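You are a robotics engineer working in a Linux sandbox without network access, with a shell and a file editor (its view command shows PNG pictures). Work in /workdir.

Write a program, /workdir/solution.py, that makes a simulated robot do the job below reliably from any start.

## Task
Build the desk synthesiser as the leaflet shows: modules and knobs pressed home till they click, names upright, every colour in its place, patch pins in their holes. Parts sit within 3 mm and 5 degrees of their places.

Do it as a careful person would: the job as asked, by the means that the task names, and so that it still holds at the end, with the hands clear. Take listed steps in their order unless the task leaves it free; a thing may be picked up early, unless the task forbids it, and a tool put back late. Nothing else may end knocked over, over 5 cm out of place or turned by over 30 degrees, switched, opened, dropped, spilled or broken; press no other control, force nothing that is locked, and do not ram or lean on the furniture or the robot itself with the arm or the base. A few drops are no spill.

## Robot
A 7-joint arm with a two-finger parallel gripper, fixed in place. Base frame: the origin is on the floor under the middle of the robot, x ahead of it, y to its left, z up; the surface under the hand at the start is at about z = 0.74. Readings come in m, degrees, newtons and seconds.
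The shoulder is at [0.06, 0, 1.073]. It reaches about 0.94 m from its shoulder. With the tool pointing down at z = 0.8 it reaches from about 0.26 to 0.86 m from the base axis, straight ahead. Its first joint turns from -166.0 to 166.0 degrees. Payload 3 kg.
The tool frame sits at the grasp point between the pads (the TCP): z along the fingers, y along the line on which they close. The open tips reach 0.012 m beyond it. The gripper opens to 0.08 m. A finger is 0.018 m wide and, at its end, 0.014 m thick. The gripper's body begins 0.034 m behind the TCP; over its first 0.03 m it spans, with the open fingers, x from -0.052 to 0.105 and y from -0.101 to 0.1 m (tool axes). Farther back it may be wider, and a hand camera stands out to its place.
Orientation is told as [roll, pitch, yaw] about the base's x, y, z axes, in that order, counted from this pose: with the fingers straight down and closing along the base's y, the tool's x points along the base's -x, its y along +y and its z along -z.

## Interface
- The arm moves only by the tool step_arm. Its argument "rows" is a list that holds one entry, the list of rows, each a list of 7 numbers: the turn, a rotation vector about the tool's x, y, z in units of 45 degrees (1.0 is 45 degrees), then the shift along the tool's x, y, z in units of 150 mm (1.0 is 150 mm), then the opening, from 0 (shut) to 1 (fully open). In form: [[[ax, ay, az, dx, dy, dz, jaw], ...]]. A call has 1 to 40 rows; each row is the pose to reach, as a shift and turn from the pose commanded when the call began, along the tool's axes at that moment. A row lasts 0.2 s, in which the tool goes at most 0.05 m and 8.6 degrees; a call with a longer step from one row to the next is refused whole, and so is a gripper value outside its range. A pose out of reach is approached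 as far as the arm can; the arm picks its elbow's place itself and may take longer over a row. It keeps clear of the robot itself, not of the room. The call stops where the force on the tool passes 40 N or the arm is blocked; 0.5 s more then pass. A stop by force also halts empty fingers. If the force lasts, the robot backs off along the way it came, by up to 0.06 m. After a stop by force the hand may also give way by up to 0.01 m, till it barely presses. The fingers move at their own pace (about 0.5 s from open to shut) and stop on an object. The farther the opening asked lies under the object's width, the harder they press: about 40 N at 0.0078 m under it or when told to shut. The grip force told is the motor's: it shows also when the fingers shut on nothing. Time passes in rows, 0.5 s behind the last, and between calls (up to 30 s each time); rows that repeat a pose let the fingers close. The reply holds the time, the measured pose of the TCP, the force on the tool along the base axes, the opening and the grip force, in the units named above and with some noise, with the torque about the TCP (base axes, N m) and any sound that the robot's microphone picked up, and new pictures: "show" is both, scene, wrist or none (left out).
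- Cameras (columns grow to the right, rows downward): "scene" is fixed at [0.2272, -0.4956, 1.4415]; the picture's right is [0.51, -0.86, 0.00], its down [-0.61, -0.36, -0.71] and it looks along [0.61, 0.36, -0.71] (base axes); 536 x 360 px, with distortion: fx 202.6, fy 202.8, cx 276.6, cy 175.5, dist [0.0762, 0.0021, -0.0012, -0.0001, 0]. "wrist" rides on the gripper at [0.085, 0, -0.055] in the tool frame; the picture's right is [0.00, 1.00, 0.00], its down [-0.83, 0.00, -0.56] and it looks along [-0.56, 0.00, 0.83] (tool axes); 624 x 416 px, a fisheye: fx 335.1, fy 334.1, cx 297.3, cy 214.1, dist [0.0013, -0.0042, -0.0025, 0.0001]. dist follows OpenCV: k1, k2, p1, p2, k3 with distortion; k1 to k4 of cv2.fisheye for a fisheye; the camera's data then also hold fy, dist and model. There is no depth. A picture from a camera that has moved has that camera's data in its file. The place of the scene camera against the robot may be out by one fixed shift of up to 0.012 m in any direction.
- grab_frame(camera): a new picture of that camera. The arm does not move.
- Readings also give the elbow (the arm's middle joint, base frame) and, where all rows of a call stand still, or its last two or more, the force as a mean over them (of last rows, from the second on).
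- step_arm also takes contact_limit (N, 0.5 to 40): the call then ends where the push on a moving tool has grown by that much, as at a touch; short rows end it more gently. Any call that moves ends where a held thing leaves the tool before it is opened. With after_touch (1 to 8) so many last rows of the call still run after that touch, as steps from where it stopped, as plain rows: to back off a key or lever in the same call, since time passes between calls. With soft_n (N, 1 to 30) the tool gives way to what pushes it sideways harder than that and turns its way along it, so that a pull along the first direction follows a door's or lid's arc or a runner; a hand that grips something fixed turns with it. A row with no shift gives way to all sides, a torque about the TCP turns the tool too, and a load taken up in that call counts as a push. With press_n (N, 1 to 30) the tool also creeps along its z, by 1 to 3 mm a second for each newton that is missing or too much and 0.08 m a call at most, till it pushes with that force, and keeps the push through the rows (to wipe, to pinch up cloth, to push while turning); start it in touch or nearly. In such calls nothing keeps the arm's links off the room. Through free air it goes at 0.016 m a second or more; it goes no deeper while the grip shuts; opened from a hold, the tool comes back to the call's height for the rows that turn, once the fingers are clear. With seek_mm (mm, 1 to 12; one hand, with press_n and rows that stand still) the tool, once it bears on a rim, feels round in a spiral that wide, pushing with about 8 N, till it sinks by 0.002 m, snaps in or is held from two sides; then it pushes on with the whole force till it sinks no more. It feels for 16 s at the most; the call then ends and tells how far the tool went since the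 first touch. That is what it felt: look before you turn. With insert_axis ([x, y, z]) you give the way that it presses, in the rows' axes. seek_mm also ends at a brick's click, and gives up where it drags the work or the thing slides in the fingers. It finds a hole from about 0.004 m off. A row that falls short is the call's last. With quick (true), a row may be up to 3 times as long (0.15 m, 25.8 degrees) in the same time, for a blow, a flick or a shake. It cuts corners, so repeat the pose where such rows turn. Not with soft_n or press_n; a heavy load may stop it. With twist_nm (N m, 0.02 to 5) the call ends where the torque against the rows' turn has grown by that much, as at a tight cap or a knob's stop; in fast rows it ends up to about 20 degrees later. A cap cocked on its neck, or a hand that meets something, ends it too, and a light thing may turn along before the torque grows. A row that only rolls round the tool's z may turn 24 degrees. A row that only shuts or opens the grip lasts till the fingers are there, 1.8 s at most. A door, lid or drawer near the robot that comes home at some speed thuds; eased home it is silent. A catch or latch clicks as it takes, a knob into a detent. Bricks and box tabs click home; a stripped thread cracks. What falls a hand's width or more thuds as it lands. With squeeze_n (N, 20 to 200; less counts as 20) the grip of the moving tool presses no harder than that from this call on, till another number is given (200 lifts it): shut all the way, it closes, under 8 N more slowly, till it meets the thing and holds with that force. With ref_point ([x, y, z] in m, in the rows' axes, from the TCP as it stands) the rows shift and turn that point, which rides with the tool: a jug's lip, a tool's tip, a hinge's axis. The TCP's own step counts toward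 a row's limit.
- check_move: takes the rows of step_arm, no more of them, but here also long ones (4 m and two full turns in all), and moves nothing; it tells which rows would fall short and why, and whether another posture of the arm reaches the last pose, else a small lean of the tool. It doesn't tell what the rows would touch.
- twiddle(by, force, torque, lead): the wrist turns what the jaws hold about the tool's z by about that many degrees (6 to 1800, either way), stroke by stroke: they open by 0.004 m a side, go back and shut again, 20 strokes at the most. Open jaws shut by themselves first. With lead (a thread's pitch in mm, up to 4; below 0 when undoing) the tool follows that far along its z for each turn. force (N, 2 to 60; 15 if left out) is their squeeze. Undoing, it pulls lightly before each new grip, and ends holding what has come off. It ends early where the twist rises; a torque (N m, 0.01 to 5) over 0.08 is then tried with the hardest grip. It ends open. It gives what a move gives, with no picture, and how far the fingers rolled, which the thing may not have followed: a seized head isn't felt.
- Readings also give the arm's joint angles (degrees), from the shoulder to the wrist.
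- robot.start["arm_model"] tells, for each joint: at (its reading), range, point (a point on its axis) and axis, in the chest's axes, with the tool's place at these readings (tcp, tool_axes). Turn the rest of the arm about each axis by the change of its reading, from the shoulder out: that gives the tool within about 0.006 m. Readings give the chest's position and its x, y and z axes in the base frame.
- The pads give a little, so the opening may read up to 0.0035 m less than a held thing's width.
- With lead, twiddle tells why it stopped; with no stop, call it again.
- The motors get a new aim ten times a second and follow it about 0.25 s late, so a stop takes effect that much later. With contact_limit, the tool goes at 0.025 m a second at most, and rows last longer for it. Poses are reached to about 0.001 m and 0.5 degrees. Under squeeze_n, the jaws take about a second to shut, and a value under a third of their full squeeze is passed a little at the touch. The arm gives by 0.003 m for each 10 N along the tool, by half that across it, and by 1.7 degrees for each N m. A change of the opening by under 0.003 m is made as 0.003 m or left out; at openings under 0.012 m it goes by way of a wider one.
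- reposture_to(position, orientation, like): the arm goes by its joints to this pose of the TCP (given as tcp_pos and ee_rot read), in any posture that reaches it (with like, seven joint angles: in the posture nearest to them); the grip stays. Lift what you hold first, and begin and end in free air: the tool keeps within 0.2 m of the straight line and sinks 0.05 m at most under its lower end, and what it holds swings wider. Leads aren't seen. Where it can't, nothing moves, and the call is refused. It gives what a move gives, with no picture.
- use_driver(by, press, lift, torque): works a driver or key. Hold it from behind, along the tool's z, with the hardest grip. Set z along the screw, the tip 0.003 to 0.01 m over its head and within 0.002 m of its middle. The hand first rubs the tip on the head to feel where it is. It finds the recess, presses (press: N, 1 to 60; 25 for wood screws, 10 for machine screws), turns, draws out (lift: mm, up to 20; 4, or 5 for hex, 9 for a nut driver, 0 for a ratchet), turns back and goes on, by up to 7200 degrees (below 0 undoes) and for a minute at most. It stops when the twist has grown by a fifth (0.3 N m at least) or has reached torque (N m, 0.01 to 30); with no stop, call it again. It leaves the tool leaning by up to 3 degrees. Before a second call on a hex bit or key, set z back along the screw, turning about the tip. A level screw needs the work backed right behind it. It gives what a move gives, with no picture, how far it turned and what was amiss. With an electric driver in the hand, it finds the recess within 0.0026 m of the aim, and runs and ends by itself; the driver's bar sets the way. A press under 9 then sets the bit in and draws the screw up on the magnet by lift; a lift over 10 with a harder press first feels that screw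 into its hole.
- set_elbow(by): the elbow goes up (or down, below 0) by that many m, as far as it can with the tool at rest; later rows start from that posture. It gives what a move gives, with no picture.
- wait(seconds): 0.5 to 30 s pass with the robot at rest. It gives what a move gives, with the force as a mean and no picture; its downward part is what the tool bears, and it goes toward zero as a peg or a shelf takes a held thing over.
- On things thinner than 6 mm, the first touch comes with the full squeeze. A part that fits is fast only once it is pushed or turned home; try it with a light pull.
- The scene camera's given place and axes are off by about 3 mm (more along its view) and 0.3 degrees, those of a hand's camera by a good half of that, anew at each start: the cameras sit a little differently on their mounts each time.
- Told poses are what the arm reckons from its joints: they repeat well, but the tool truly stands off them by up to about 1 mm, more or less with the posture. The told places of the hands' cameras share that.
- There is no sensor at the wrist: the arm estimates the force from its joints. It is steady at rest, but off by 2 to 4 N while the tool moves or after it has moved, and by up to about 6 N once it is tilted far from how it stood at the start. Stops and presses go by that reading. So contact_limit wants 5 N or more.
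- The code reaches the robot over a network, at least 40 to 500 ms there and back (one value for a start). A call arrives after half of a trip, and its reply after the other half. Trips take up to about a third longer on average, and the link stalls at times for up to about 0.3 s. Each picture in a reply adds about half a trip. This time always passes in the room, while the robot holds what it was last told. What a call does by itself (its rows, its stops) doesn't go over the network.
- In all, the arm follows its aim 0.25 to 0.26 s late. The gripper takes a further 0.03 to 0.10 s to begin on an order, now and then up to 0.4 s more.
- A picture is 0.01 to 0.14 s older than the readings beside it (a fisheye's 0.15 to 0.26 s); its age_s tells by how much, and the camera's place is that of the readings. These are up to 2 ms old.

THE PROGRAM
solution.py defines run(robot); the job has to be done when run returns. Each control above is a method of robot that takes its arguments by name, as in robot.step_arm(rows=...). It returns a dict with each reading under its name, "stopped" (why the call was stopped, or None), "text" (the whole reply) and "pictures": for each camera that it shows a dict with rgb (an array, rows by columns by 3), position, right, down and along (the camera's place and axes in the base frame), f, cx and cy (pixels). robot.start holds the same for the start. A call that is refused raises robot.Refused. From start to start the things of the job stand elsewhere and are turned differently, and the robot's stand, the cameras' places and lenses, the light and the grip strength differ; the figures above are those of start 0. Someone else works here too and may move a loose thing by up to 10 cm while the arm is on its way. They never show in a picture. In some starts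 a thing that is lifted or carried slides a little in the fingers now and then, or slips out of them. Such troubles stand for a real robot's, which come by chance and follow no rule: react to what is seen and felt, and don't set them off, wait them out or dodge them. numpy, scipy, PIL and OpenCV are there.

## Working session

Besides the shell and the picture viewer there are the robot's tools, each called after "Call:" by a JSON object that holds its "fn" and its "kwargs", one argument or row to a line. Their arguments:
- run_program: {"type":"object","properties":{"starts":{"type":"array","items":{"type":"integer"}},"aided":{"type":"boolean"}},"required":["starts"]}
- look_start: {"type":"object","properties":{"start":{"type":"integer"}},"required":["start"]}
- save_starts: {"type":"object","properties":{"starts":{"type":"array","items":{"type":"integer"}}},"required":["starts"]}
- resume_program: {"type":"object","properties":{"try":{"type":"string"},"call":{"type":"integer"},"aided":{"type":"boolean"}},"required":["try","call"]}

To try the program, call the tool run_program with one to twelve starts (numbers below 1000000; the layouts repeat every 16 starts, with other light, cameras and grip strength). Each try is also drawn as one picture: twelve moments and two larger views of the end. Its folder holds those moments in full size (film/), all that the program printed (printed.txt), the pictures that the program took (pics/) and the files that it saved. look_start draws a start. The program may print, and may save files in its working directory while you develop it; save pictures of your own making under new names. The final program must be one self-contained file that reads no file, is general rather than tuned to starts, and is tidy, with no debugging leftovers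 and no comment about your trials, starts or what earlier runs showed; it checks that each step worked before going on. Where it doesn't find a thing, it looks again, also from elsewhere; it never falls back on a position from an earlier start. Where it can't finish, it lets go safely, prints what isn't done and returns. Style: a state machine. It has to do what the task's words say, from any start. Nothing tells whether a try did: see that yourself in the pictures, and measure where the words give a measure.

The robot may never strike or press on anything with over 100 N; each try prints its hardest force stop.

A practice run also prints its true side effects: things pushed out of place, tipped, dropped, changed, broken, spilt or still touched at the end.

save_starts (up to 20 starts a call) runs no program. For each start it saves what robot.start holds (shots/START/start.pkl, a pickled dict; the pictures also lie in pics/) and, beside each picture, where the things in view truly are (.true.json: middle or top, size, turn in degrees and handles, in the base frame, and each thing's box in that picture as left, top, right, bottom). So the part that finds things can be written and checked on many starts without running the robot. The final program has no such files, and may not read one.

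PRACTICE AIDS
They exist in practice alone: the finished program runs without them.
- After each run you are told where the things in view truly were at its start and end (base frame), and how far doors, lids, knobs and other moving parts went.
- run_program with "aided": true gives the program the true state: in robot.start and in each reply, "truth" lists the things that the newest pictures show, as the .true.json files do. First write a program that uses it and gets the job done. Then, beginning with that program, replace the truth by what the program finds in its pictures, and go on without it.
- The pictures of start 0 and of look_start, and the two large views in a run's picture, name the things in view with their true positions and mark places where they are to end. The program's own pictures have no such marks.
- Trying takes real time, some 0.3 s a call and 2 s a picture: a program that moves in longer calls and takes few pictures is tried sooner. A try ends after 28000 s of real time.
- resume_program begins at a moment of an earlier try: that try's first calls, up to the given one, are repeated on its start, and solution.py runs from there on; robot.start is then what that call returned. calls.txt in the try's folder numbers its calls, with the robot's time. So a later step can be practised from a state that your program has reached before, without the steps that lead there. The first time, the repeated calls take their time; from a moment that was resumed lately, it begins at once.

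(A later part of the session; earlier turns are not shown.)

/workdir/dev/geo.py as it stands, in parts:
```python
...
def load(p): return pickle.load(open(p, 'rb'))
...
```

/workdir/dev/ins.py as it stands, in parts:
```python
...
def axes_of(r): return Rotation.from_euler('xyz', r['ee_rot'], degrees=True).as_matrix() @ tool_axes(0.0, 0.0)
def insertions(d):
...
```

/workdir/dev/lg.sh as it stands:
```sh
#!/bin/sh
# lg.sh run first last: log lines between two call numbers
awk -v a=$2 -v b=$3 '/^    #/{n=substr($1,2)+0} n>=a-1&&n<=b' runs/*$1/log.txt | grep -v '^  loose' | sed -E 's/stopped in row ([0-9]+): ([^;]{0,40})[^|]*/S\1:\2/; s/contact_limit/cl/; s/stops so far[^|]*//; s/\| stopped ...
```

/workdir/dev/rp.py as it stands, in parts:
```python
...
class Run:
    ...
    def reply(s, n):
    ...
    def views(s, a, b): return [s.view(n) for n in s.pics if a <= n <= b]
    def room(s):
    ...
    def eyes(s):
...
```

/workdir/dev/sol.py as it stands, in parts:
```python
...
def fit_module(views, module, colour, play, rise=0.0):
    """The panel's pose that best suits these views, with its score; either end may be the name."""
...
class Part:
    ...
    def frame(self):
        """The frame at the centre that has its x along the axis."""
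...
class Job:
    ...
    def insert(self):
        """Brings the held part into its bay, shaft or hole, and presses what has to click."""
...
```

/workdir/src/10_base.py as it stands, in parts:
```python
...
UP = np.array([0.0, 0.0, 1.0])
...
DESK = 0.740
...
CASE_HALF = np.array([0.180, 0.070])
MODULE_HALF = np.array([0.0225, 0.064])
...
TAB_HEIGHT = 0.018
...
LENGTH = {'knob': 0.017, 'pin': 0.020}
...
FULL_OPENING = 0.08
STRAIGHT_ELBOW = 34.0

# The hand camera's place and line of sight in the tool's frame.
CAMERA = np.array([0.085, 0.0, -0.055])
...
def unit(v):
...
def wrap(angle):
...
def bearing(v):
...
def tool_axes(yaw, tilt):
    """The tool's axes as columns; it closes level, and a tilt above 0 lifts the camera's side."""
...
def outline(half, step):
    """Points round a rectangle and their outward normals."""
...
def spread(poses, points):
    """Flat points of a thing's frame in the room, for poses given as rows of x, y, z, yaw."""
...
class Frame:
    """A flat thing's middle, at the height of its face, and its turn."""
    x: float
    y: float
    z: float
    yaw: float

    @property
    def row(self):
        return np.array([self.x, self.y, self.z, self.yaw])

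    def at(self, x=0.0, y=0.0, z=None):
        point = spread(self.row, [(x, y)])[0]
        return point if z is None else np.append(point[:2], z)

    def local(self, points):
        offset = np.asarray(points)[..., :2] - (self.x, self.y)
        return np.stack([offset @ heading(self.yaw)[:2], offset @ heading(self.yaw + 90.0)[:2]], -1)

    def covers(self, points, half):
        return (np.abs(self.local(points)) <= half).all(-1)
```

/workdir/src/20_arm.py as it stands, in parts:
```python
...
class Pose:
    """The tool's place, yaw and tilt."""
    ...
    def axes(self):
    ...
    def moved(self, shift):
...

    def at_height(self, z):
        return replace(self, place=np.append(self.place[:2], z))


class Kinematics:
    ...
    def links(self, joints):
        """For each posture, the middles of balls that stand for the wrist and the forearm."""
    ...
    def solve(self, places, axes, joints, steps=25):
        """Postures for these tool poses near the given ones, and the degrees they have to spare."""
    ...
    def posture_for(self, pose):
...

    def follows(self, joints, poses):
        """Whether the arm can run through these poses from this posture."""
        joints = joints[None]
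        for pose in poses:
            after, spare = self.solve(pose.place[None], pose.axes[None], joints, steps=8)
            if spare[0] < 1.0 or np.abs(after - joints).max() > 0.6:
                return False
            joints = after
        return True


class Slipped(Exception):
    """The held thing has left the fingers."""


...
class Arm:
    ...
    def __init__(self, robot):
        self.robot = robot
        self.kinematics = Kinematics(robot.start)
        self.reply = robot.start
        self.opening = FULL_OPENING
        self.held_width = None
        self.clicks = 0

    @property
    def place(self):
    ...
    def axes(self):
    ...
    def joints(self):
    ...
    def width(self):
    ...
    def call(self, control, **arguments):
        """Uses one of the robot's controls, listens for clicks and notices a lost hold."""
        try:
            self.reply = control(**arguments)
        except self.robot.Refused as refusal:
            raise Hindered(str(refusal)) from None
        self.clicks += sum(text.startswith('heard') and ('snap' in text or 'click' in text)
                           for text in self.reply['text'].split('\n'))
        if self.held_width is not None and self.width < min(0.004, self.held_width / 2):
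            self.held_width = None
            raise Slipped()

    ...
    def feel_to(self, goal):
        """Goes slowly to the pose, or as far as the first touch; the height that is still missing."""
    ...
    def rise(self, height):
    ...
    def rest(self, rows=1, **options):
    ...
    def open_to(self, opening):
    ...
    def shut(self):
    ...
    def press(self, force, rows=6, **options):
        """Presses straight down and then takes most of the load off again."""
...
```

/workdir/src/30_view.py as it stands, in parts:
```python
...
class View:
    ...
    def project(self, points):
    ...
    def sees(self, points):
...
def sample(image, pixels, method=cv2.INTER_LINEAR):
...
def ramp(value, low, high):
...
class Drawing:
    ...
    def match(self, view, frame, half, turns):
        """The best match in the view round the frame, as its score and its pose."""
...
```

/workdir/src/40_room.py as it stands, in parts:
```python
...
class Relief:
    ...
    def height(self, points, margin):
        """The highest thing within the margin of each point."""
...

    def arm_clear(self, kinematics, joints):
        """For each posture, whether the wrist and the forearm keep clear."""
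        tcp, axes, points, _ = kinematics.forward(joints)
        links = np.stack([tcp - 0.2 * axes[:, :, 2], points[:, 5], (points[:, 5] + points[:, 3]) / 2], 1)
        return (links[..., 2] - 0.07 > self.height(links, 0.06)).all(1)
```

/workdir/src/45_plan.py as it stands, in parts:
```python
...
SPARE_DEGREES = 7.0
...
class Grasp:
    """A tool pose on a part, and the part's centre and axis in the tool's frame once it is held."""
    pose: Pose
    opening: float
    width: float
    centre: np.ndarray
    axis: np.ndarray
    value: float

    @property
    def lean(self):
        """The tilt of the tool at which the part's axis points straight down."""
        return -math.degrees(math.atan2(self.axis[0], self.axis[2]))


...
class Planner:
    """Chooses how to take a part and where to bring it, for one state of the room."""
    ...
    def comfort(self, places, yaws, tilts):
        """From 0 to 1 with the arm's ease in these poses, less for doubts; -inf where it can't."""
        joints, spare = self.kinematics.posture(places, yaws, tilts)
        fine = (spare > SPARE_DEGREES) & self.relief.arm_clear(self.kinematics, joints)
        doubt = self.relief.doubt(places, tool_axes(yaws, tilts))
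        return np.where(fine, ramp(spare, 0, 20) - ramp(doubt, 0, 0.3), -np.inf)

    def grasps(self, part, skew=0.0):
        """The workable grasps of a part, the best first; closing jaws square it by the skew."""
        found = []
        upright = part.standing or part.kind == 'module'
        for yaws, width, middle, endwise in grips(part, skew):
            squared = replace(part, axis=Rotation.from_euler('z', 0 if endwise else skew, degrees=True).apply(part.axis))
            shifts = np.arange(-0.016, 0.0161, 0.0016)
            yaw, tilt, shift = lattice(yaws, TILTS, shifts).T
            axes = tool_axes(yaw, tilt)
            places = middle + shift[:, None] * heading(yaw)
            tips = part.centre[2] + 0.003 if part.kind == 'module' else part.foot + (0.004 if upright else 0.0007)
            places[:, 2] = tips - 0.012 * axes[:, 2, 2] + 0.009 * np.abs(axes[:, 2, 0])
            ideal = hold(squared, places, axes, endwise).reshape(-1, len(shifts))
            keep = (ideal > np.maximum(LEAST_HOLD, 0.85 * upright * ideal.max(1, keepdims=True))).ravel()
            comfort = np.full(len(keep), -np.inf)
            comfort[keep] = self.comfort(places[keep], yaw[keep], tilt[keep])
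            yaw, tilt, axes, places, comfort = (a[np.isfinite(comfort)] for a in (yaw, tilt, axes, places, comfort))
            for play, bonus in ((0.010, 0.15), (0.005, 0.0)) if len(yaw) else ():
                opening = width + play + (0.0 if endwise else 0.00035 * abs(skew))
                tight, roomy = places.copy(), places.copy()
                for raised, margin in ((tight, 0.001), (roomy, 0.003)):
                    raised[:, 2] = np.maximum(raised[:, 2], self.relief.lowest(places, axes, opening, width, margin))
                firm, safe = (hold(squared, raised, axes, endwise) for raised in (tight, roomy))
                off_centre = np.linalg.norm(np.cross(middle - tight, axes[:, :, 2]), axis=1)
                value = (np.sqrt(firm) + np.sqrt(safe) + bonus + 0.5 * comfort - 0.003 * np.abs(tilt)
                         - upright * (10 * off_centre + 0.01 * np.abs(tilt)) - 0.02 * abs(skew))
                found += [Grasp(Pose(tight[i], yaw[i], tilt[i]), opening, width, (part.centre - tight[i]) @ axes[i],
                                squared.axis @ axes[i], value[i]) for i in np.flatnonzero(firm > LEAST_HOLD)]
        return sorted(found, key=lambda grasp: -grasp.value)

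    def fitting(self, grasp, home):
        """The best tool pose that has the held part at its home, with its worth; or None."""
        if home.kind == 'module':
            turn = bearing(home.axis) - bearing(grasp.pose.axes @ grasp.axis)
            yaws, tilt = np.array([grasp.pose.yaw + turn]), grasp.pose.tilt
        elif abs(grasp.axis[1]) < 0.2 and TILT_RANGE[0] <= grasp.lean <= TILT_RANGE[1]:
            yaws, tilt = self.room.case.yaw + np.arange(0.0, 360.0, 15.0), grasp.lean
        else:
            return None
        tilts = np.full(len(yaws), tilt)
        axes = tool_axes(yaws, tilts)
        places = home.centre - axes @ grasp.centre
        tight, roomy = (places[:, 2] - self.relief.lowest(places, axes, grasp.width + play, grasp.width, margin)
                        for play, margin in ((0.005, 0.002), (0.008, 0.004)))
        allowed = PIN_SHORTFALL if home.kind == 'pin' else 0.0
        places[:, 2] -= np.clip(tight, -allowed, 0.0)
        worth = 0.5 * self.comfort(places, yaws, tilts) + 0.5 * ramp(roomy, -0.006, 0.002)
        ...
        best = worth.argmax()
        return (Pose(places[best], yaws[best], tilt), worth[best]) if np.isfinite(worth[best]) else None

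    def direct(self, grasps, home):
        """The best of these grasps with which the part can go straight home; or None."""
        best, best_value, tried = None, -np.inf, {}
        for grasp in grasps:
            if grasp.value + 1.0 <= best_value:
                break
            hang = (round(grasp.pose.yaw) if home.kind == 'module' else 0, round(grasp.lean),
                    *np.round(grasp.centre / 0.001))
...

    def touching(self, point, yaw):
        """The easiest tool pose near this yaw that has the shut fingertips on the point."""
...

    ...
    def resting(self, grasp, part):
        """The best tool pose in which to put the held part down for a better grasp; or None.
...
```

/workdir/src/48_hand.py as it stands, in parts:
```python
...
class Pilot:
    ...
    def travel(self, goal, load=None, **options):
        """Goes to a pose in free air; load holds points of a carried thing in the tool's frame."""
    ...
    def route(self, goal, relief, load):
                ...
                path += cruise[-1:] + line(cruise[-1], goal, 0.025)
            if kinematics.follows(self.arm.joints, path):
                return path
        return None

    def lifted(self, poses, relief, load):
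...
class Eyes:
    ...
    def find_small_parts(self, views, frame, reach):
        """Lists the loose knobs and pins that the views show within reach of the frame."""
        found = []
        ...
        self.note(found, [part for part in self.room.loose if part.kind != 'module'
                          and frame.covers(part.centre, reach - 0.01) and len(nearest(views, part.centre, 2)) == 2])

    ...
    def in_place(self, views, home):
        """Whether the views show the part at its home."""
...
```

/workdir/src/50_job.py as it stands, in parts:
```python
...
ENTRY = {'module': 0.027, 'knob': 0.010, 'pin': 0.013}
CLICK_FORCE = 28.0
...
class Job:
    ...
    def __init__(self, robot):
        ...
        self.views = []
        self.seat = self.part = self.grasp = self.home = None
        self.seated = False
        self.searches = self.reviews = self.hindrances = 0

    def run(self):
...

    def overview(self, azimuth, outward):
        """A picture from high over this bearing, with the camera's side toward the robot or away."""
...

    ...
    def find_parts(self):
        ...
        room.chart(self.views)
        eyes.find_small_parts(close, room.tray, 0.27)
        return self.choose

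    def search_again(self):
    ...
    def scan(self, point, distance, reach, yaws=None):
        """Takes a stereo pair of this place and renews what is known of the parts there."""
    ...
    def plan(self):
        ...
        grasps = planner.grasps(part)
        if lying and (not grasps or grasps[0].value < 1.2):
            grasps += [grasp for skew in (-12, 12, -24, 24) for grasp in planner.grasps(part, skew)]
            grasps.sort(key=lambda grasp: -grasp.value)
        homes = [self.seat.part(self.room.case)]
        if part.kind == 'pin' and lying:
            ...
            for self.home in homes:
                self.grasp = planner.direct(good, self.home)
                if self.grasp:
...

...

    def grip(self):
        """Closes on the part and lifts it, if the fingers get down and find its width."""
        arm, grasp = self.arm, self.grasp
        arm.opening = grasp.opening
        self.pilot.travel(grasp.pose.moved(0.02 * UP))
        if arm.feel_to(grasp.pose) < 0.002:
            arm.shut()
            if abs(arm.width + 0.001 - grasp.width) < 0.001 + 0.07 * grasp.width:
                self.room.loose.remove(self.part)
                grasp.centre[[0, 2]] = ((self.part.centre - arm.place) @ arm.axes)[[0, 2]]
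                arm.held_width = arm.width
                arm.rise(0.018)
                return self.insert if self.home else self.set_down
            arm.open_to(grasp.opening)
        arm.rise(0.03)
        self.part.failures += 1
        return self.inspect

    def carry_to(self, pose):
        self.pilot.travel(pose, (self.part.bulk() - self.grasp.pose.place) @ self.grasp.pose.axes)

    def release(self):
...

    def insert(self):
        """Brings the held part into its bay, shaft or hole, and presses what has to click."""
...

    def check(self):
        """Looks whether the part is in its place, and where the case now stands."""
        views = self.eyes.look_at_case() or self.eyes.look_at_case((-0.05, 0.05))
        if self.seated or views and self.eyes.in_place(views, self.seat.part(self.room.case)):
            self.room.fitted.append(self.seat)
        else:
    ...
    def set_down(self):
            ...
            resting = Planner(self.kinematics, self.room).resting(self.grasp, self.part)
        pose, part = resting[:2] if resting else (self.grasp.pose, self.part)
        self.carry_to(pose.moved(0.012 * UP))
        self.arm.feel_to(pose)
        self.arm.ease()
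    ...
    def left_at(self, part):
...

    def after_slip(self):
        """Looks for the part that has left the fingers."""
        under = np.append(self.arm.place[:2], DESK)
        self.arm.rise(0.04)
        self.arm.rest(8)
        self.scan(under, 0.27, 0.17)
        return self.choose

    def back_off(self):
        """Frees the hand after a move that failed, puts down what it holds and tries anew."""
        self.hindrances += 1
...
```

```bash
cd /workdir; sh dev/lg.sh 017_start49 314 322 200; grep -n -B3 -A8 "noentry" runs/017_start49/printed.txt | cut -c1-300; python3 - <<'E'
import sys; sys.path.insert(0,'dev')
from ins import *
for i in insertions('/workdir/runs/017_start49'):
    if not i['snap'] and i['kind']=='knob': print(i)
E
```

```text
    #313 step n31  PIC t938 [0.5142, 0.4537, 0.9404] F[1.3, -0.6, 0.3] w0.0798  
    #314 repo n0  t940 [0.5142, 0.4548, 0.94] F[1.0, -0.1, 1.7] w0.0798  
  case [  0.5143   0.4828   0.78   314.6654] mount [ 0.     -0.0003 -0.     -0.0037  0.0011 -0.0001]
choose [yellow pin in B3 try 2]
  part yellow pin [0.7673 0.4513 0.7417] ax[1.   0.01 0.  ] q0.65 f0
inspect [yellow pin in D4 try 0]
    #315 step n7  PIC t942 [0.7316, 0.4975, 0.8729] F[-0.3, -0.7, 0.2] w0.0798  
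    #316 step n4  PIC t945 [0.7593, 0.3935, 0.8717] F[1.4, -0.4, 0.7] w0.0798  
  part yellow pin [0.7679 0.4514 0.746 ] ax[ 1. -0.  0.] q0.71 f0
plan [yellow pin in D4 try 1]
  grasp [0.7647 0.4515 0.7555] yaw 180 tilt 45.0 open 0.022 c[-0.0045  0.      0.009 ] lean -45 v1.80 -> [0.5912 0.3424 0.79  ]
grip [yellow pin in D4 try 1]
    #317 step n6  t948 [0.7637, 0.4513, 0.7811] F[0.1, -0.7, 0.9] w0.0216 S6:the arm was blocked (forearm on somethin| 
  !! Hindered('the hand could not get there')
back_off [yellow pin in D4 try 1]
    #318 step n4  t950 [0.7639, 0.4515, 0.8194] F[-0.1, -0.7, 0.2] w0.0216  the forearm leant on something, up to 9 N | 
give_up_part [yellow pin in D4 try 2]
choose [yellow pin in D4 try 2]
  part yellow pin [0.7679 0.4514 0.746 ] ax[ 1. -0.  0.] q0.71 f1
inspect [yellow pin in D4 try 2]
    #319 step n4  PIC t952 [0.7353, 0.502, 0.8772] F[0.8, -1.0, 1.2] w0.0796  
    #320 step n4  PIC t953 [0.7556, 0.3927, 0.8766] F[0.6, -1.0, 0.6] w0.0796  
  part yellow pin [0.7675 0.4505 0.746 ] ax[ 1.   -0.02  0.  ] q0.72 f1
plan [yellow pin in D4 try 3]
  grasp [0.7659 0.4505 0.7555] yaw 179 tilt 45.0 open 0.022 c[-0.0056  0.      0.0079] lean -45 v1.81 -> [0.5912 0.3424 0.79  ]
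grip [yellow pin in D4 try 3]
    #321 step n6  t956 [0.7655, 0.4525, 0.7844] F[-0.3, -0.3, 1.5] w0.0214 S6:the arm was blocked (forearm on somethin| 
  !! Hindered('the hand could not get there')
back_off [yellow pin in D4 try 3]
    #322 step n4  t958 [0.7659, 0.4503, 0.8225] F[-0.3, -1.1, 1.2] w0.0214  the forearm leant on something, up to 13 N | 
give_up_part [yellow pin in D4 try 4]
choose [yellow pin in D4 try 4]
  part yellow pin [0.7675 0.4505 0.746 ] ax[ 1.   -0.02  0.  ] q0.72 f2
inspect [yellow pin in D4 try 4]
1:fitted 20 calls 402 real 2604 noentry@118 missed@260 missed@265 missed@270 back_off@318 give_up_part@319 back_off@322 give_up_part@323 back_off@326 give_up_part@327
{'kind': 'knob', 'n': 115, 'seek': True, 'e1': array([-0.0424, -0.2256,  8.9993]), 'e2': array([-1.5424,  4.9744,  7.6993]), 'H': array([[ 1.    , -0.0035,  0.    ],
       [ 0.0035,  1.    ,  0.    ]]), 'pop': False, 'snap': False, 'tilt': 0.0, 'yaw': np.float64(-0.19825462998686305), 'tilt2': [-0.3, 0.1], 'stop': False}
```

```bash
cd /workdir; sh dev/lg.sh 017_start49 108 128 230; sh dev/lg.sh 017_start49 257 266 200
```

```text
    #107 step n8  PIC t375 [0.5154, 0.4561, 0.9409] F[1.7, 0.4, 0.7] w0.08  
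  case [  0.5146   0.4831   0.78   314.5472] mount [ 0.     -0.0003 -0.     -0.0037  0.0011 -0.0001]
choose [upper knob of the oscillator module try 1]
  part black knob [0.6619 0.1697 0.7545] ax[-0. -0. -1.] q0.63 f0
inspect [lower knob of the oscillator module try 0]
    #108 step n9  PIC t378 [0.6538, 0.2281, 0.8838] F[0.2, 0.4, 0.0] w0.08  
    #109 step n4  PIC t380 [0.6245, 0.1231, 0.8848] F[1.5, -0.7, 0.3] w0.08  
  part black knob [0.6614 0.1694 0.7545] ax[-0. -0. -1.] q0.65 f0
plan [lower knob of the oscillator module try 1]
  grasp [0.6614 0.1694 0.762 ] yaw 0 tilt 0.0 open 0.026 c[0.     0.     0.0075] lean -0 v2.56 -> [0.3915 0.5597 0.7929]
grip [lower knob of the oscillator module try 1]
    #110 step n24  t386 [0.662, 0.17, 0.782] F[-0.2, 0.1, 1.0] w0.0258  
    #111 step n5 cl=8.0 t388 [0.6612, 0.1694, 0.7624] F[-0.3, -1.0, 0.2] w0.0258  
    #112 step n3  t390 [0.6611, 0.1693, 0.7622] F[-0.3, -1.1, 0.1] w0.0147  
    #113 step n2  t391 [0.6608, 0.1692, 0.7801] F[1.0, -0.5, 0.4] w0.0147  
insert [lower knob of the oscillator module try 1]
    #114 step n17  t395 [0.3911, 0.5596, 0.8191] F[2.1, -0.1, 0.6] w0.0147  
    #115 step n4 cl=8.0 t397 [0.3912, 0.5595, 0.8111] F[0.1, -1.4, 2.5] w0.0147 S4:the force on the tool changed by as much
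    #116 step n3 press_n=10.0 seek_mm=5 t415 [0.3897, 0.5647, 0.8098] F[-4.1, -0.3, 7.9] w0.0147  the tool went since the first touch: [-0.0016, 0.0048, -0.0014]
    #117 step n2  t416 [0.3916, 0.5637, 0.8215] F[0.9, -0.8, -0.2] w0.0147  
  held c[-0.0003  0.      0.0077]
set_down [lower knob of the oscillator module try 1]
    #118 step n17  t420 [0.634, 0.1847, 0.7772] F[0.4, 0.1, 0.8] w0.0147  
    #119 step n3 cl=8.0 t422 [0.6332, 0.1835, 0.763] F[0.4, -0.9, 0.6] w0.0147  
    #120 step n2  t424 [0.6333, 0.1833, 0.763] F[-0.1, -0.6, 0.5] w0.0229  
    #121 step n3  t425 [0.633, 0.184, 0.7972] F[0.8, -0.1, 1.9] w0.0229  
    #122 step n30  PIC t432 [0.5156, 0.4543, 0.9414] F[0.1, 0.3, 0.8] w0.08  
inspect [lower knob of the oscillator module try 1]
    #123 step n17  PIC t436 [0.6836, 0.2167, 0.8856] F[0.5, -1.6, 0.3] w0.08  
    #124 step n4  PIC t438 [0.5759, 0.1975, 0.885] F[0.3, 0.0, 0.6] w0.08  
  part black knob [0.6338 0.1822 0.7545] ax[-0. -0. -1.] q0.69 f1
plan [lower knob of the oscillator module try 2]
  grasp [0.6338 0.1822 0.762 ] yaw 0 tilt 0.0 open 0.026 c[0.     0.     0.0075] lean -0 v2.56 -> [0.3909 0.5599 0.7929]
grip [lower knob of the oscillator module try 2]
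    #125 step n16  t443 [0.634, 0.1813, 0.7821] F[1.4, -1.6, 0.8] w0.026  
    #126 step n5 cl=8.0 t445 [0.6331, 0.1828, 0.7614] F[0.7, -0.9, 0.6] w0.026  
    #127 step n3  t447 [0.6331, 0.1829, 0.7615] F[0.7, -0.9, 0.7] w0.0147  
    #128 step n2  t448 [0.6335, 0.183, 0.7798] F[1.0, -0.9, -0.3] w0.0147  
insert [lower knob of the oscillator module try 2]
    #256 step n4  PIC t793 [0.7146, 0.3611, 0.8775] F[0.4, -0.8, 0.2] w0.08  
  part red pin [0.7236 0.4205 0.746 ] ax[-0.2   0.98  0.  ] q0.75 f0
plan [red pin in C2 try 1]
  grasp [0.7255 0.4275 0.7538] yaw 191 tilt 8.0 open 0.043 c[-0.0043  0.0065  0.0073] lean 98 v2.02 -> None
grip [red pin in C2 try 1]
    #257 step n7  t797 [0.7262, 0.4266, 0.7733] F[0.2, -0.8, 0.7] w0.043  
    #258 step n4 cl=8.0 t799 [0.7257, 0.4277, 0.7616] F[-1.0, -0.7, 2.4] w0.043 S4:the force on the tool changed by as much
    #259 step n3  t800 [0.7262, 0.4278, 0.7911] F[-0.4, 0.0, 0.2] w0.043  
inspect [red pin in C2 try 1]
    #260 step n7  PIC t803 [0.7198, 0.4801, 0.8764] F[0.2, -0.7, 0.9] w0.08  
    #261 step n4  PIC t804 [0.6831, 0.3765, 0.8767] F[-0.3, -0.9, -0.9] w0.08  
  part red pin [0.7235 0.4191 0.746 ] ax[-0.2   0.98  0.  ] q0.76 f1
plan [red pin in C2 try 2]
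  grasp [0.7254 0.4261 0.7538] yaw 191 tilt 8.0 open 0.038 c[-0.0043  0.0065  0.0073] lean -84 v1.97 -> None
grip [red pin in C2 try 2]
    #262 step n9  t808 [0.726, 0.4256, 0.7738] F[0.4, -0.5, 0.3] w0.0382  
    #263 step n4 cl=8.0 t811 [0.7253, 0.4267, 0.7616] F[-1.0, -0.9, 2.6] w0.0382 S4:the force on the tool changed by as much
    #264 step n3  t812 [0.7255, 0.4264, 0.7912] F[0.1, -2.0, -1.5] w0.0382  
inspect [red pin in C2 try 2]
    #265 step n5  PIC t815 [0.6837, 0.4622, 0.8759] F[-0.4, -0.8, 0.4] w0.08  
    #266 step n4  PIC t817 [0.7203, 0.3592, 0.8772] F[-0.3, 1.2, 1.2] w0.08  
  part red pin [0.7237 0.4196 0.746 ] ax[-0.21  0.98  0.  ] q0.74 f2
plan [red pin in C2 try 3]
  grasp [0.7255 0.4266 0.7538] yaw 192 tilt 8.0 open 0.038 c[-0.0043  0.0065  0.0073] lean -82 v1.97 -> None
grip [red pin in C2 try 3]
```

```bash
cd /workdir/dev; cat > t_cmd.py <<'E'
from ins import *
rows=[]
for st in (49,50,51,53,54,56,59):
    C=pickle.load(open(f'/workdir/runs/017_start{st}/calls.pkl','rb'))
    p=np.array(C[0][2]['tcp_pos']); A=axes_of(C[0][2]); ok=True; prev=None; age=0
    for i,(name,kw,r) in enumerate(C[1:],1):
        if isinstance(r,str): continue
        m=np.array(r['tcp_pos'])
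        if name=='reposture_to':
            p=np.array(kw['position']); A=Rotation.from_euler('xyz',kw['orientation'],degrees=True).as_matrix()@tool_axes(0.,0.); ok=True; age=0
        elif r['stopped'] or 'press_n' in kw or 'reach' in r['text']:
            if 'now the measured one' in (r['stopped'] or ''): p,A,ok,age=m,axes_of(r),True,0
            else: ok=False
        else:
            w=np.array(kw['rows'][0][-1]); p=p+A@w[3:6]*.15; A=A@Rotation.from_rotvec(w[:3]*np.pi/4).as_matrix(); age+=1
        d=(m-p)*1000 if ok else None
        if st==51 and i<40: print(i,name[:4],len(kw.get('rows',[[]])[0]),'cl' if 'contact_limit' in kw else '',None if d is None else d.round(1), Rotation.from_matrix(axes_of(r)@A.T).as_rotvec(degrees=True).round(2))
        if ok and prev is not None and 'contact_limit' in kw and age<12: rows.append(np.r_[prev,d])
        prev=d
rows=np.array(rows); print(len(rows),rows.mean(0),rows.std(0)); print(np.corrcoef(rows.T).round(2))
E
python3 t_cmd.py
```

```text
1 step 9  [ 0.3 -0.6 -0.1] [ 0.08 -0.18 -0.3 ]
2 step 15  [-0.3 -0.3 -0.3] [ 0.22 -0.14 -0.21]
3 repo 0  [-0.3  0.2 -0.4] [0.15 0.26 0.22]
4 step 10  [0.4 0.8 0.5] [ 0.17 -0.04 -0.06]
5 step 10  [ 0.1  0.2 -0.6] [-0.1  -0.01  0.02]
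6 step 10  [0.1 0.1 0.2] [-0.22 -0.07  0.06]
7 repo 0  [-0.2 -0.3  0.2] [-0.29  0.08 -0.08]
8 step 26  [-0.1 -0.3 -0.4] [-0.09  0.01 -0.02]
9 step 9  [ 0.   0.1 -0.6] [-0.04  0.07 -0.14]
10 step 8  [ 0.1 -0.6  0.2] [ 0.14  0.04 -0.19]
11 repo 0  [ 0.3 -0.2  0.1] [ 0.29 -0.1   0.21]
12 step 9  [ 0.1 -0.9 -0.4] [0.26 0.11 0.07]
13 step 14  [-0.4  0.1  0.1] [-0.14  0.02 -0.01]
14 step 32  [ 0.1  0.8 -0.3] [-0.23  0.05 -0.05]
15 step 11  [ 0.1 -0.3  0.1] [-0.12  0.19  0.05]
16 step 10  [-0.  0. -0.] [ 0.   -0.19 -0.02]
17 step 14  [ 0.6 -0.2  0.1] [ 0.16  0.07 -0.1 ]
18 step 4  [-0.4  0.6  0.5] [-0.17 -0.1  -0.09]
19 step 24  [-0.1  1.   0.1] [-0.18  0.17  0.15]
20 step 6  [-0.3 -0.  -0.2] [ 0.04 -0.18  0.12]
21 step 5  [-0.  -0.1 -0.4] [ 0.1  -0.12  0.  ]
22 step 6  [ 0.  -0.3 -0.4] [ 0.16 -0.05 -0.11]
23 step 20  [ 0.3 -0.5  0.3] [-0.18 -0.15  0.03]
24 step 6  [ 0.2 -0.   0.4] [-0.06  0.09  0.15]
25 step 20  [-0.1  0.1  0.4] [-0.18 -0.17 -0.18]
26 step 4  [ 0.3 -0.3  0.7] [-0.01  0.29  0.06]
27 step 7  [ 0.2 -0.2 -0.1] [-0.08 -0.21  0.12]
28 step 4 cl [-0.4 -0.1  0.2] [-0.15  0.01  0.19]
29 step 3  [-0.1 -0.2  0.2] [-0.22 -0.06  0.19]
30 step 2  [ 0.5 -0.4 -0.3] [-0.15  0.01  0.19]
31 step 27  [-0.1 -0.7 -0.6] [0.13 0.   0.19]
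32 step 7 cl [ 0.1 -0.3 -0.1] [-0.08  0.08  0.18]
33 step 6  None [ 0.2  -0.21  0.18]
34 step 1  None [ 0.2  -0.21  0.18]
35 step 2  None [ 0.2  -0.21  0.18]
36 step 3  None [-0.15  0.01  0.18]
37 step 24  None [0.04 0.19 0.01]
38 step 10  None [-0.15  0.01 -0.06]
39 step 4  None [ 0.04  0.19 -0.06]
97 [ 0.0266 -0.015  -0.0936  0.0748  0.0472 -0.033 ] [0.3499 0.3347 0.4184 0.3199 0.3762 0.4766]
[[ 1.    0.12 -0.08  0.35  0.2  -0.02]
 [ 0.12  1.    0.25  0.17  0.31  0.06]
 [-0.08  0.25  1.   -0.06  0.22  0.59]
 [ 0.35  0.17 -0.06  1.    0.13 -0.  ]
 [ 0.2   0.31  0.22  0.13  1.    0.25]
 [-0.02  0.06  0.59 -0.    0.25  1.  ]]
```

```bash
cd /workdir; cat > dev/ed.py <<'E'
def sub(f, a, b):
    f='/workdir/src/'+f; s=open(f).read(); assert s.count(a)==1,(f,a,s.count(a)); open(f,'w').write(s.replace(a,b))
def between(f, a, b, new):
    f='/workdir/src/'+f; s=open(f).read(); assert s.count(a)==1,(f,a,s.count(a)); i=s.index(a); j=s.index(b,i+1) if b else len(s); open(f,'w').write(s[:i]+new+s[j:])
E
cd dev; python3 - <<'E'
from ed import *
between('20_arm.py','    def follows(','class Slipped','''    def follow(self, joints, poses):
        """The postures in which the arm runs through these poses from this one; None if it can't."""
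        postures = [joints[None]]
        for pose in poses:
            after, spare = self.solve(pose.place[None], pose.axes[None], postures[-1], steps=8)
            if spare[0] < 1.0 or np.abs(after - postures[-1]).max() > 0.6:
                return None
            postures.append(after)
        return np.concatenate(postures)


''')
sub('20_arm.py','''        self.clicks = 0
''','''        self.clicks = self.pops = 0
''')
sub('20_arm.py','''listens for clicks and notices a lost hold''','''listens for latches and notices a lost hold''')
sub('20_arm.py','''        self.clicks += sum(text.startswith('heard') and ('snap' in text or 'click' in text)
                           for text in self.reply['text'].split('\\n'))
''','''        sounds = ' '.join(text for text in self.reply['text'].split('\\n') if text.startswith('heard'))
        self.pops += sounds.count('pop')
        self.clicks += sounds.count('snap') + sounds.count('click') - sounds.count('pop')
''')
between('40_room.py','    def arm_clear(',None,'''    def headroom(self, links):
        """For each posture's links, how far the wrist and the forearm stay over everything."""
        return (links[..., 2] - LINK_RADIUS - self.height(links, 0.048)).min(1)
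''')
sub('10_base.py','STRAIGHT_ELBOW = 34.0\n','STRAIGHT_ELBOW = 34.0\nLINK_RADIUS = 0.062\n')
sub('45_plan.py','''        fine = (spare > SPARE_DEGREES) & self.relief.arm_clear(self.kinematics, joints)
        doubt = self.relief.doubt(places, tool_axes(yaws, tilts))
        return np.where(fine, ramp(spare, 0, 20) - ramp(doubt, 0, 0.3), -np.inf)
''','''        headroom = self.relief.headroom(self.kinematics.links(joints))
        doubt = self.relief.doubt(places, tool_axes(yaws, tilts))
        ease = ramp(spare, 0, 20) - ramp(doubt, 0, 0.3) - ramp(headroom, 0.03, 0.005)
        return np.where((spare > SPARE_DEGREES) & (headroom > 0.005), ease, -np.inf)
''')
sub('48_hand.py','''            if kinematics.follows(self.arm.joints, path):
                return path
        return None
''','''            postures = kinematics.follow(self.arm.joints, path)
            if postures is not None and self.arm_clear(postures, goal, relief):
                return path
        return None

    def arm_clear(self, postures, goal, relief):
        """Whether the arm keeps clear on its way, and at the goal has the room that was planned."""
        postures = np.vstack([postures, self.kinematics.posture_for(goal)])
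        *way, arrived, planned = relief.headroom(self.kinematics.links(postures))
        return min(way) >= min(0.008, way[0] - 0.002) and arrived > min(0.045, planned - 0.008)
''')
# fitting / direct
sub('45_plan.py','''"""The best tool pose that has the held part at its home, with its worth; or None."""''','''"""The best tool pose that has the held part at its home, and its worth, -inf for none."""''')
sub('45_plan.py','''        else:
            return None
        tilts = np.full''','''        else:
            return None, -np.inf
        tilts = np.full''')
between('45_plan.py','        return (Pose(places[best], yaws[best], tilt), worth','    def touching','''        return Pose(places[best], yaws[best], tilt), worth[best]

    def direct(self, grasps, home):
        """The best grasp with which the part can go straight home, and the tool's pose there."""
        best, best_value, worths = (None, None), -np.inf, {}
        for grasp in grasps:
            hang = (round(grasp.pose.yaw) if home.kind == 'module' else 0, round(grasp.lean),
                    *np.round(grasp.centre / 0.001))
            if grasp.value + worths.get(hang, 1.0) > best_value:
                pose, worths[hang] = self.fitting(grasp, home)
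                if grasp.value + worths[hang] > best_value:
                    best, best_value = (grasp, pose), grasp.value + worths[hang]
        return best

''')
sub('20_arm.py','''    def at_height(self, z):''','''    def resembles(self, other):
        return (np.linalg.norm(self.place - other.place) < 0.012 and abs(wrap(self.yaw - other.yaw)) < 20
                and abs(self.tilt - other.tilt) < 12)

    def at_height(self, z):''')
# eyes: only renew the middle of a scan
sub('48_hand.py','''                          and frame.covers(part.centre, reach - 0.01) and len''','''                          and frame.covers(part.centre, 0.05) and len''')
sub('48_hand.py','''"""Lists the loose knobs and pins that the views show within reach of the frame."""''','''"""Lists the loose knobs and pins within reach of the frame, and drops those gone from its middle."""''')
# job
sub('50_job.py','''        self.seat = self.part = self.grasp = self.home = None
        self.seated = False
        self.searches = self.reviews = self.hindrances = 0
''','''        self.seat = self.part = self.grasp = self.home = self.goal = None
        self.failed_grasps = []
        self.seated = False
        self.clicks = self.pops = 0
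        self.searches = self.reviews = self.hindrances = 0
''')
sub('50_job.py','''    def overview(''','''    @property
    def click_owed(self):
        """Whether the part in hand has yet to click, or a latch has opened since the last check."""
        return self.arm.clicks < self.clicks + (self.seat.kind != 'pin')

    def overview(''')
sub('50_job.py','''        eyes.find_small_parts(close, room.tray, 0.27)
''','''        eyes.find_small_parts(close, room.tray, 0.27)
        self.views = []
''')
sub('50_job.py','''            grasps.sort(key=lambda grasp: -grasp.value)
''','''        for grasp in grasps:
            grasp.value -= 0.5 * sum(grasp.pose.resembles(pose) for pose in self.failed_grasps)
        grasps.sort(key=lambda grasp: -grasp.value)
''')
sub('50_job.py','self.grasp = planner.direct(good, self.home)','self.grasp, self.goal = planner.direct(good, self.home)')
sub('45_plan.py','''"""The workable grasps of a part, the best first; closing''','''"""The workable grasps of a part; closing''')
sub('45_plan.py','return sorted(found, key=lambda grasp: -grasp.value)','return found')
sub('50_job.py','if lying and (not grasps or grasps[0].value < 1.2):','if lying and (part.failures or all(grasp.value < 1.2 for grasp in grasps)):')
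between('50_job.py','    def grip(self):','    def carry_to','''    def grip(self):
        """Closes on the part and lifts it, if the fingers get down and find its width."""
        arm, grasp = self.arm, self.grasp
        arm.opening = grasp.opening
        self.failed_grasps.append(grasp.pose)
        self.pilot.travel(grasp.pose.moved(0.02 * UP))
        if arm.feel_to(grasp.pose) < 0.003:
            arm.shut()
            if abs(arm.width + 0.001 - grasp.width) < 0.001 + 0.07 * grasp.width:
                self.failed_grasps.pop()
                self.room.loose.remove(self.part)
                grasp.offset = ((self.part.centre - arm.place) @ arm.axes - grasp.centre) * (1, 0, 1)
                arm.held_width = arm.width
                arm.rise(0.018)
                return self.insert if self.home else self.set_down
            arm.open_to(grasp.opening)
        arm.rise(0.03)
        self.part.failures += 1
        return self.inspect

''')
sub('45_plan.py','''    value: float

''','''    value: float
    offset: np.ndarray = None

''')
between('50_job.py','    def insert(self):','    def check(','''    def as_held(self, pose):
        """The planned pose, corrected for where the fingers have truly closed on the part."""
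        return pose.moved(-pose.axes @ self.grasp.offset)

    def insert(self):
        """Brings the held part into its bay, shaft or hole, and presses what has to click."""
        arm, kind, pose = self.arm, self.part.kind, self.as_held(self.goal)
        self.carry_to(pose.moved((ENTRY[kind] + 0.007) * UP))
        if arm.feel_to(pose.moved(0.0015 * UP)) > 0.004:
            arm.ease()
            arm.press(10.0, rows=3, seek_mm=5)
        if arm.place[2] - pose.place[2] > ENTRY[kind] - 0.004:
            arm.rise(0.015)
            self.part.failures += 1
            return self.set_down
        if kind != 'pin' and self.click_owed:
            arm.press(CLICK_FORCE)
        self.release()
        if not self.room.case.covers(self.home.centre, CASE_HALF):
            return self.left_at(self.home)
        self.seated = False
        return self.press_home if self.click_owed else self.check

    def press_home(self):
        """Presses the part with the shut fingertips till it clicks; after a pop also those near it."""
        arm = self.arm
        parts = [seat.part(self.room.case) for seat in (self.seat, *self.room.fitted) if seat.kind != 'pin']
        parts.sort(key=lambda part: np.linalg.norm(part.centre - self.home.centre))
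        arm.shut()
        for part in parts[:6 if arm.pops > self.pops else 1]:
            if self.click_owed:
                top = part.centre + (TAB_HEIGHT if part.kind == 'module' else LENGTH[part.kind] / 2) * UP
                pose = Planner(self.kinematics, self.room).touching(top, arm.pose.yaw)
                self.pilot.travel(pose.moved(0.016 * UP))
                arm.feel_to(pose)
                arm.press(30.0, rows=10)
                arm.rise(0.02)
        return self.check

''')
sub('50_job.py','''        if self.seated or views and self.eyes.in_place(views, self.seat.part(self.room.case)):
''','''        clicked = self.seat.kind != 'pin' and not self.click_owed
        self.clicks, self.pops = self.arm.clicks, self.arm.pops
        if clicked or self.seated or views and self.eyes.in_place(views, self.seat.part(self.room.case)):
''')
sub('50_job.py','''        pose, part = resting[:2] if resting else (self.grasp.pose, self.part)
''','''        pose, part = resting[:2] if resting else (self.grasp.pose, self.part)
        pose = self.as_held(pose)
''')
between('50_job.py','    def after_slip(','    def back_off','''    def after_slip(self):
        """Looks for the part that has left the fingers, a little way back along their path."""
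        back = (self.grasp.pose.place - self.arm.place)[:2]
        under = np.append(self.arm.place[:2] + unit(back) * min(0.07, np.linalg.norm(back)), DESK)
        self.arm.rise(0.04)
        self.arm.rest(8)
        self.scan(under, 0.27, 0.17)
        return self.choose

''')
E
cd ..; sh dev/build.sh; grep -n "after_slip" -B3 -A4 runs/017_start54/log.txt runs/017_start59/log.txt | grep -v "loose" | sed -E 's/^runs.017_start//; s/log.txt.[0-9]+.//' | cut -c1-190; grep -h "loose.*module" runs/017_start54/log.txt | head -30
```

```text
54/insert [oscillator module try 1]
54/    #32 step n11  t152 [0.2767, 0.5788, 0.8469] F[2.2, -1.9, 0.8] w0.0 stopped in row 3: the held thing left the tool; the commanded pose is now the measured one stopped in row 3: the hel
54/  !! Slipped()
54/after_slip [oscillator module try 1]
54/    #33 step n4  t154 [0.2761, 0.5784, 0.8865] F[1.9, -2.5, 0.3] w0.0  
54/    #34 step n8  t157 [0.2762, 0.5785, 0.8864] F[1.7, -2.5, 0.4] w0.0  
54/    #35 step n5  PIC t159 [0.3369, 0.5425, 0.9212] F[1.2, -1.3, 0.4] w0.0799  
54/    #36 step n5  PIC t162 [0.2407, 0.6389, 0.9198] F[1.2, -0.8, -1.1] w0.0799  
--
54/insert [filter module try 1]
54/    #58 step n10  t216 [0.3043, 0.407, 0.8545] F[0.2, -0.3, 0.1] w0.0 stopped in row 5: the held thing left the tool; the commanded pose is now the measured one stopped in row 5: the held
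54/  !! Slipped()
54/after_slip [filter module try 1]
54/    #59 step n4  t217 [0.3045, 0.4068, 0.8945] F[1.2, -2.6, 0.7] w0.0  
54/    #60 step n8  t220 [0.3046, 0.407, 0.8945] F[1.3, -2.7, 0.7] w0.0  
54/    #61 step n10  PIC t223 [0.3057, 0.4764, 0.9204] F[0.6, -2.4, 1.6] w0.0801  
54/    #62 repo n0  t226 [0.306, 0.4766, 0.9206] F[1.7, -0.1, 2.7] w0.0801  
--
54/insert [lower knob of the envelope module try 1]
54/    #196 step n11  t553 [0.4612, 0.1494, 0.8132] F[1.1, -0.5, 0.0] w0.0 stopped in row 3: the held thing left the tool; the commanded pose is now the measured one stops so far: 1, the har
54/  !! Slipped()
54/after_slip [lower knob of the envelope module try 1]
54/    #197 step n4  t555 [0.4614, 0.1491, 0.853] F[0.6, -3.2, -0.3] w0.0  stops so far: 1, the hardest at 40 N
54/    #198 step n8  t557 [0.4614, 0.1491, 0.8531] F[0.8, -3.1, 0.0] w0.0  stops so far: 1, the hardest at 40 N
54/    #199 step n5  PIC t559 [0.4951, 0.0889, 0.9206] F[0.0, -1.9, 0.0] w0.0801  stops so far: 1, the hardest at 40 N
54/    #200 step n5  PIC t561 [0.4602, 0.2194, 0.9208] F[2.3, -2.4, 1.1] w0.0801  stops so far: 1, the hardest at 40 N
--
54/set_down [yellow pin in B3 try 1]
54/    #301 step n24  t817 [0.7013, 0.0381, 0.8342] F[1.5, -1.5, 0.0] w0.0 stopped in row 6: the held thing left the tool; the commanded pose is now the measured one stops so far: 1, the har
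54/  !! Slipped()
54/after_slip [yellow pin in B3 try 1]
54/    #302 step n4  t819 [0.7013, 0.038, 0.8746] F[1.8, -1.3, -0.5] w0.0  stops so far: 1, the hardest at 40 N
54/    #303 step n8  t821 [0.7012, 0.038, 0.8742] F[1.7, -1.3, -0.4] w0.0  stops so far: 1, the hardest at 40 N
54/    #304 step n5  PIC t823 [0.7029, -0.0313, 0.9206] F[1.3, -2.3, 2.6] w0.0801  stops so far: 1, the hardest at 40 N
54/    #305 step n5  PIC t825 [0.7328, 0.1002, 0.9204] F[0.3, -3.1, -0.2] w0.0801  stops so far: 1, the hardest at 40 N
--
59/insert [oscillator module try 1]
59/    #34 step n17  t157 [0.4529, 0.6041, 0.8689] F[-0.1, -2.4, -0.3] w0.0 stopped in row 5: the held thing left the tool; the commanded pose is now the measured one stopped in row 5: the h
59/  !! Slipped()
59/after_slip [oscillator module try 1]
59/    #35 step n4  t159 [0.4528, 0.6033, 0.9084] F[0.9, -1.9, -0.7] w0.0  
59/    #36 step n8  t162 [0.4527, 0.6034, 0.9084] F[0.8, -1.9, -0.3] w0.0  
59/    #37 step n17  PIC t166 [0.4327, 0.6714, 0.9205] F[-0.4, -1.3, -1.1] w0.0799  
59/    #38 step n5  PIC t168 [0.4385, 0.5354, 0.9207] F[2.0, -0.1, -0.4] w0.0799  
--
59/insert [envelope module try 1]
59/    #77 step n15  t276 [0.4421, 0.5641, 0.8291] F[0.6, -0.9, -2.1] w0.0 stopped in row 5: the held thing left the tool; the commanded pose is now the measured one stopped in row 5: the he
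59/  !! Slipped()
59/after_slip [envelope module try 1]
59/    #78 step n4  t278 [0.4419, 0.5639, 0.8694] F[1.9, -0.6, -2.3] w0.0  
59/    #79 step n8  t281 [0.4419, 0.5639, 0.8692] F[1.8, -0.5, -2.2] w0.0  
59/    #80 step n10  PIC t284 [0.4676, 0.6294, 0.9206] F[-0.3, 0.7, -1.5] w0.0799  
59/    #81 step n5  PIC t286 [0.3889, 0.5183, 0.9202] F[-1.8, 0.9, -2.6] w0.0799  
  loose black module [0.3182 0.5527 0.7738] ax[0.71 0.7  0.  ] q0.62 f0
  loose blue module [0.2113 0.4476 0.773 ] ax[0.71 0.7  0.  ] q0.74 f0
  loose green module [0.1182 0.5423 0.7707] ax[ 0.99 -0.16  0.  ] q0.68 f0
  loose orange module [0.2124 0.6596 0.7719] ax[0.71 0.7  0.  ] q0.63 f0
  loose silver module [0.2645 0.606  0.7742] ax[0.71 0.7  0.  ] q0.68 f0
  loose black module [0.3182 0.5527 0.7738] ax[0.71 0.7  0.  ] q0.62 f0
  loose green module [0.1182 0.5423 0.7707] ax[ 0.99 -0.16  0.  ] q0.68 f0
  loose orange module [0.2124 0.6596 0.7719] ax[0.71 0.7  0.  ] q0.63 f0
  loose silver module [0.264  0.6096 0.773 ] ax[0.7  0.71 0.  ] q0.79 f0
  loose silver module [0.2122 0.4468 0.773 ] ax[-0.71 -0.71  0.  ] q0.71 f0
  loose black module [0.3182 0.5527 0.7738] ax[0.71 0.7  0.  ] q0.62 f0
  loose blue module [0.2114 0.447  0.7711] ax[0.71 0.71 0.  ] q0.81 f0
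  loose green module [0.1182 0.5423 0.7707] ax[ 0.99 -0.16  0.  ] q0.68 f0
  loose orange module [0.2124 0.6596 0.7719] ax[0.71 0.7  0.  ] q0.63 f0
  loose black module [0.3182 0.5527 0.7738] ax[0.71 0.7  0.  ] q0.62 f0
  loose green module [0.1182 0.5423 0.7707] ax[ 0.99 -0.16  0.  ] q0.68 f0
  loose orange module [0.2124 0.6596 0.7719] ax[0.71 0.7  0.  ] q0.63 f0
  loose black module [0.3182 0.5527 0.7738] ax[0.71 0.7  0.  ] q0.62 f0
  loose blue module [0.2391 0.438  0.7725] ax[0.72 0.69 0.  ] q0.79 f0
  loose green module [0.1182 0.5423 0.7707] ax[ 0.99 -0.16  0.  ] q0.68 f0
  loose orange module [0.2124 0.6596 0.7719] ax[0.71 0.7  0.  ] q0.63 f0
```

```bash
cd /workdir/dev; python3 - <<'E'
from rp import *
R=Run('017_start54'); V=R.views(35,36)
im=np.vstack([np.hstack([v.rgb for v in V]), np.hstack([np.dstack([v.tints['silver'],v.tints['black'],v.tints['blue']]) for v in V])])
cv2.imwrite('/workdir/v/a.png',im[...,::-1])
for c in ('silver','blue','black'):
    print(c,fit_module(V,Frame(0.2122,0.4468,0.773,135),c,0.004,0.002))
E
```

```text
silver (0.7130816763226105, Frame(x=np.float64(0.2122215092986183), y=np.float64(0.44686522273244395), z=np.float64(0.7731264366297007), yaw=np.float64(134.85999337286825)))
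blue (0.8369551311721467, Frame(x=np.float64(0.2119233146720456), y=np.float64(0.4469890493161488), z=np.float64(0.7725700592209461), yaw=np.float64(134.41406844858778)))
black (0.7793219732632017, Frame(x=np.float64(0.2124771471927405), y=np.float64(0.44709724378755694), z=np.float64(0.7724488820527954), yaw=np.float64(134.48040614475696)))
```

View /workdir/v/a.png

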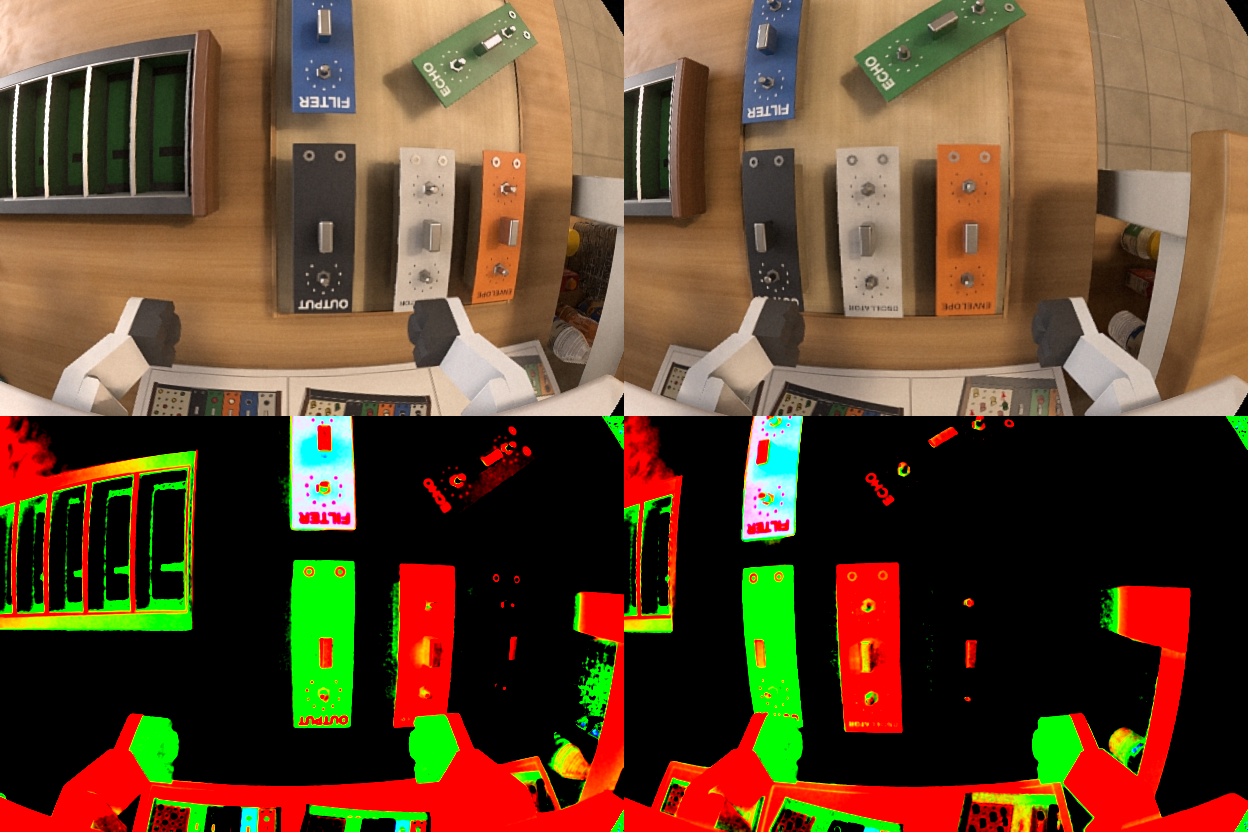

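```bash
cd /workdir/dev; cat > t_col.py <<'E'
from rp import *
import re
for st in (49,50,51,53,54,56,59):
    R=Run(f'017_start{st}'); L=open(R.d+'log.txt').read().split('\n'); out={}
    for i,l in enumerate(L):
        m=re.match(r'  part (\w+) module \[(.*?)\] ax\[(.*?)\]',l)
        if m and 'PIC' in L[i-1]+L[i-2] and L[i+1].startswith('plan'):
            c=np.array(m[2].split(),float); ax=np.array(m[3].split(),float); ns=[int(x.split()[0][1:]) for x in L[i-4:i] if 'PIC' in x][-2:]
            f=Frame(*c,bearing(ax)-90); e,n=outline(MODULE_HALF-0.003,0.005); P=spread(f.row,e)
            for v in map(R.view,ns):
                r,g,b=np.median(sample(v.log,v.project(P[v.sees(P)])),0)-R.st['white']; a,b=r-g,g-b
                out.setdefault(m[1],[]).append((.56*a+.83*b,.83*a-.56*b,g))
    print(st,' '.join(f"{k} w{np.min(v,0)[0]:.2f}..{np.max(v,0)[0]:.2f} l{np.mean(v,0)[2]:.1f} |" for k,v in out.items()))
E
python3 t_col.py
```

```text
49 silver w-0.10..-0.10 l0.0 | blue w-0.70..-0.59 l-0.7 | orange w0.66..0.81 l-0.4 | green w-0.09..-0.07 l-0.4 | black w-0.17..-0.12 l-1.2 |
50 silver w-0.05..-0.04 l-0.2 | blue w-0.65..-0.60 l-0.9 | orange w0.82..0.83 l-0.6 | green w-0.03..-0.00 l-0.6 | black w-0.13..-0.09 l-1.4 |
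51 silver w-0.05..-0.04 l-0.2 | blue w-0.67..-0.57 l-0.9 | orange w0.76..0.82 l-0.7 | green w-0.04..0.02 l-0.6 | black w-0.14..-0.06 l-1.3 |
53 silver w-0.10..-0.09 l0.0 | blue w-0.68..-0.68 l-1.0 | orange w0.75..0.78 l-0.7 | green w-0.08..-0.06 l-0.6 | black w-0.14..-0.14 l-1.4 |
54 silver w-0.05..-0.05 l-0.2 | blue w-0.64..-0.46 l-1.1 | orange w0.83..0.84 l-0.6 | green w-0.01..0.01 l-0.9 | black w-0.12..-0.05 l-1.5 |
56 silver w-0.07..-0.06 l-0.0 | blue w-0.70..-0.64 l-0.8 | orange w0.83..0.87 l-0.5 | green w-0.06..-0.03 l-0.4 | black w-0.12..-0.12 l-1.4 |
59 silver w-0.09..-0.07 l-0.1 | blue w-0.64..-0.62 l-0.7 | orange w0.60..0.78 l-0.5 | green w-0.06..-0.06 l-0.4 | black w-0.14..-0.10 l-1.2 |
```

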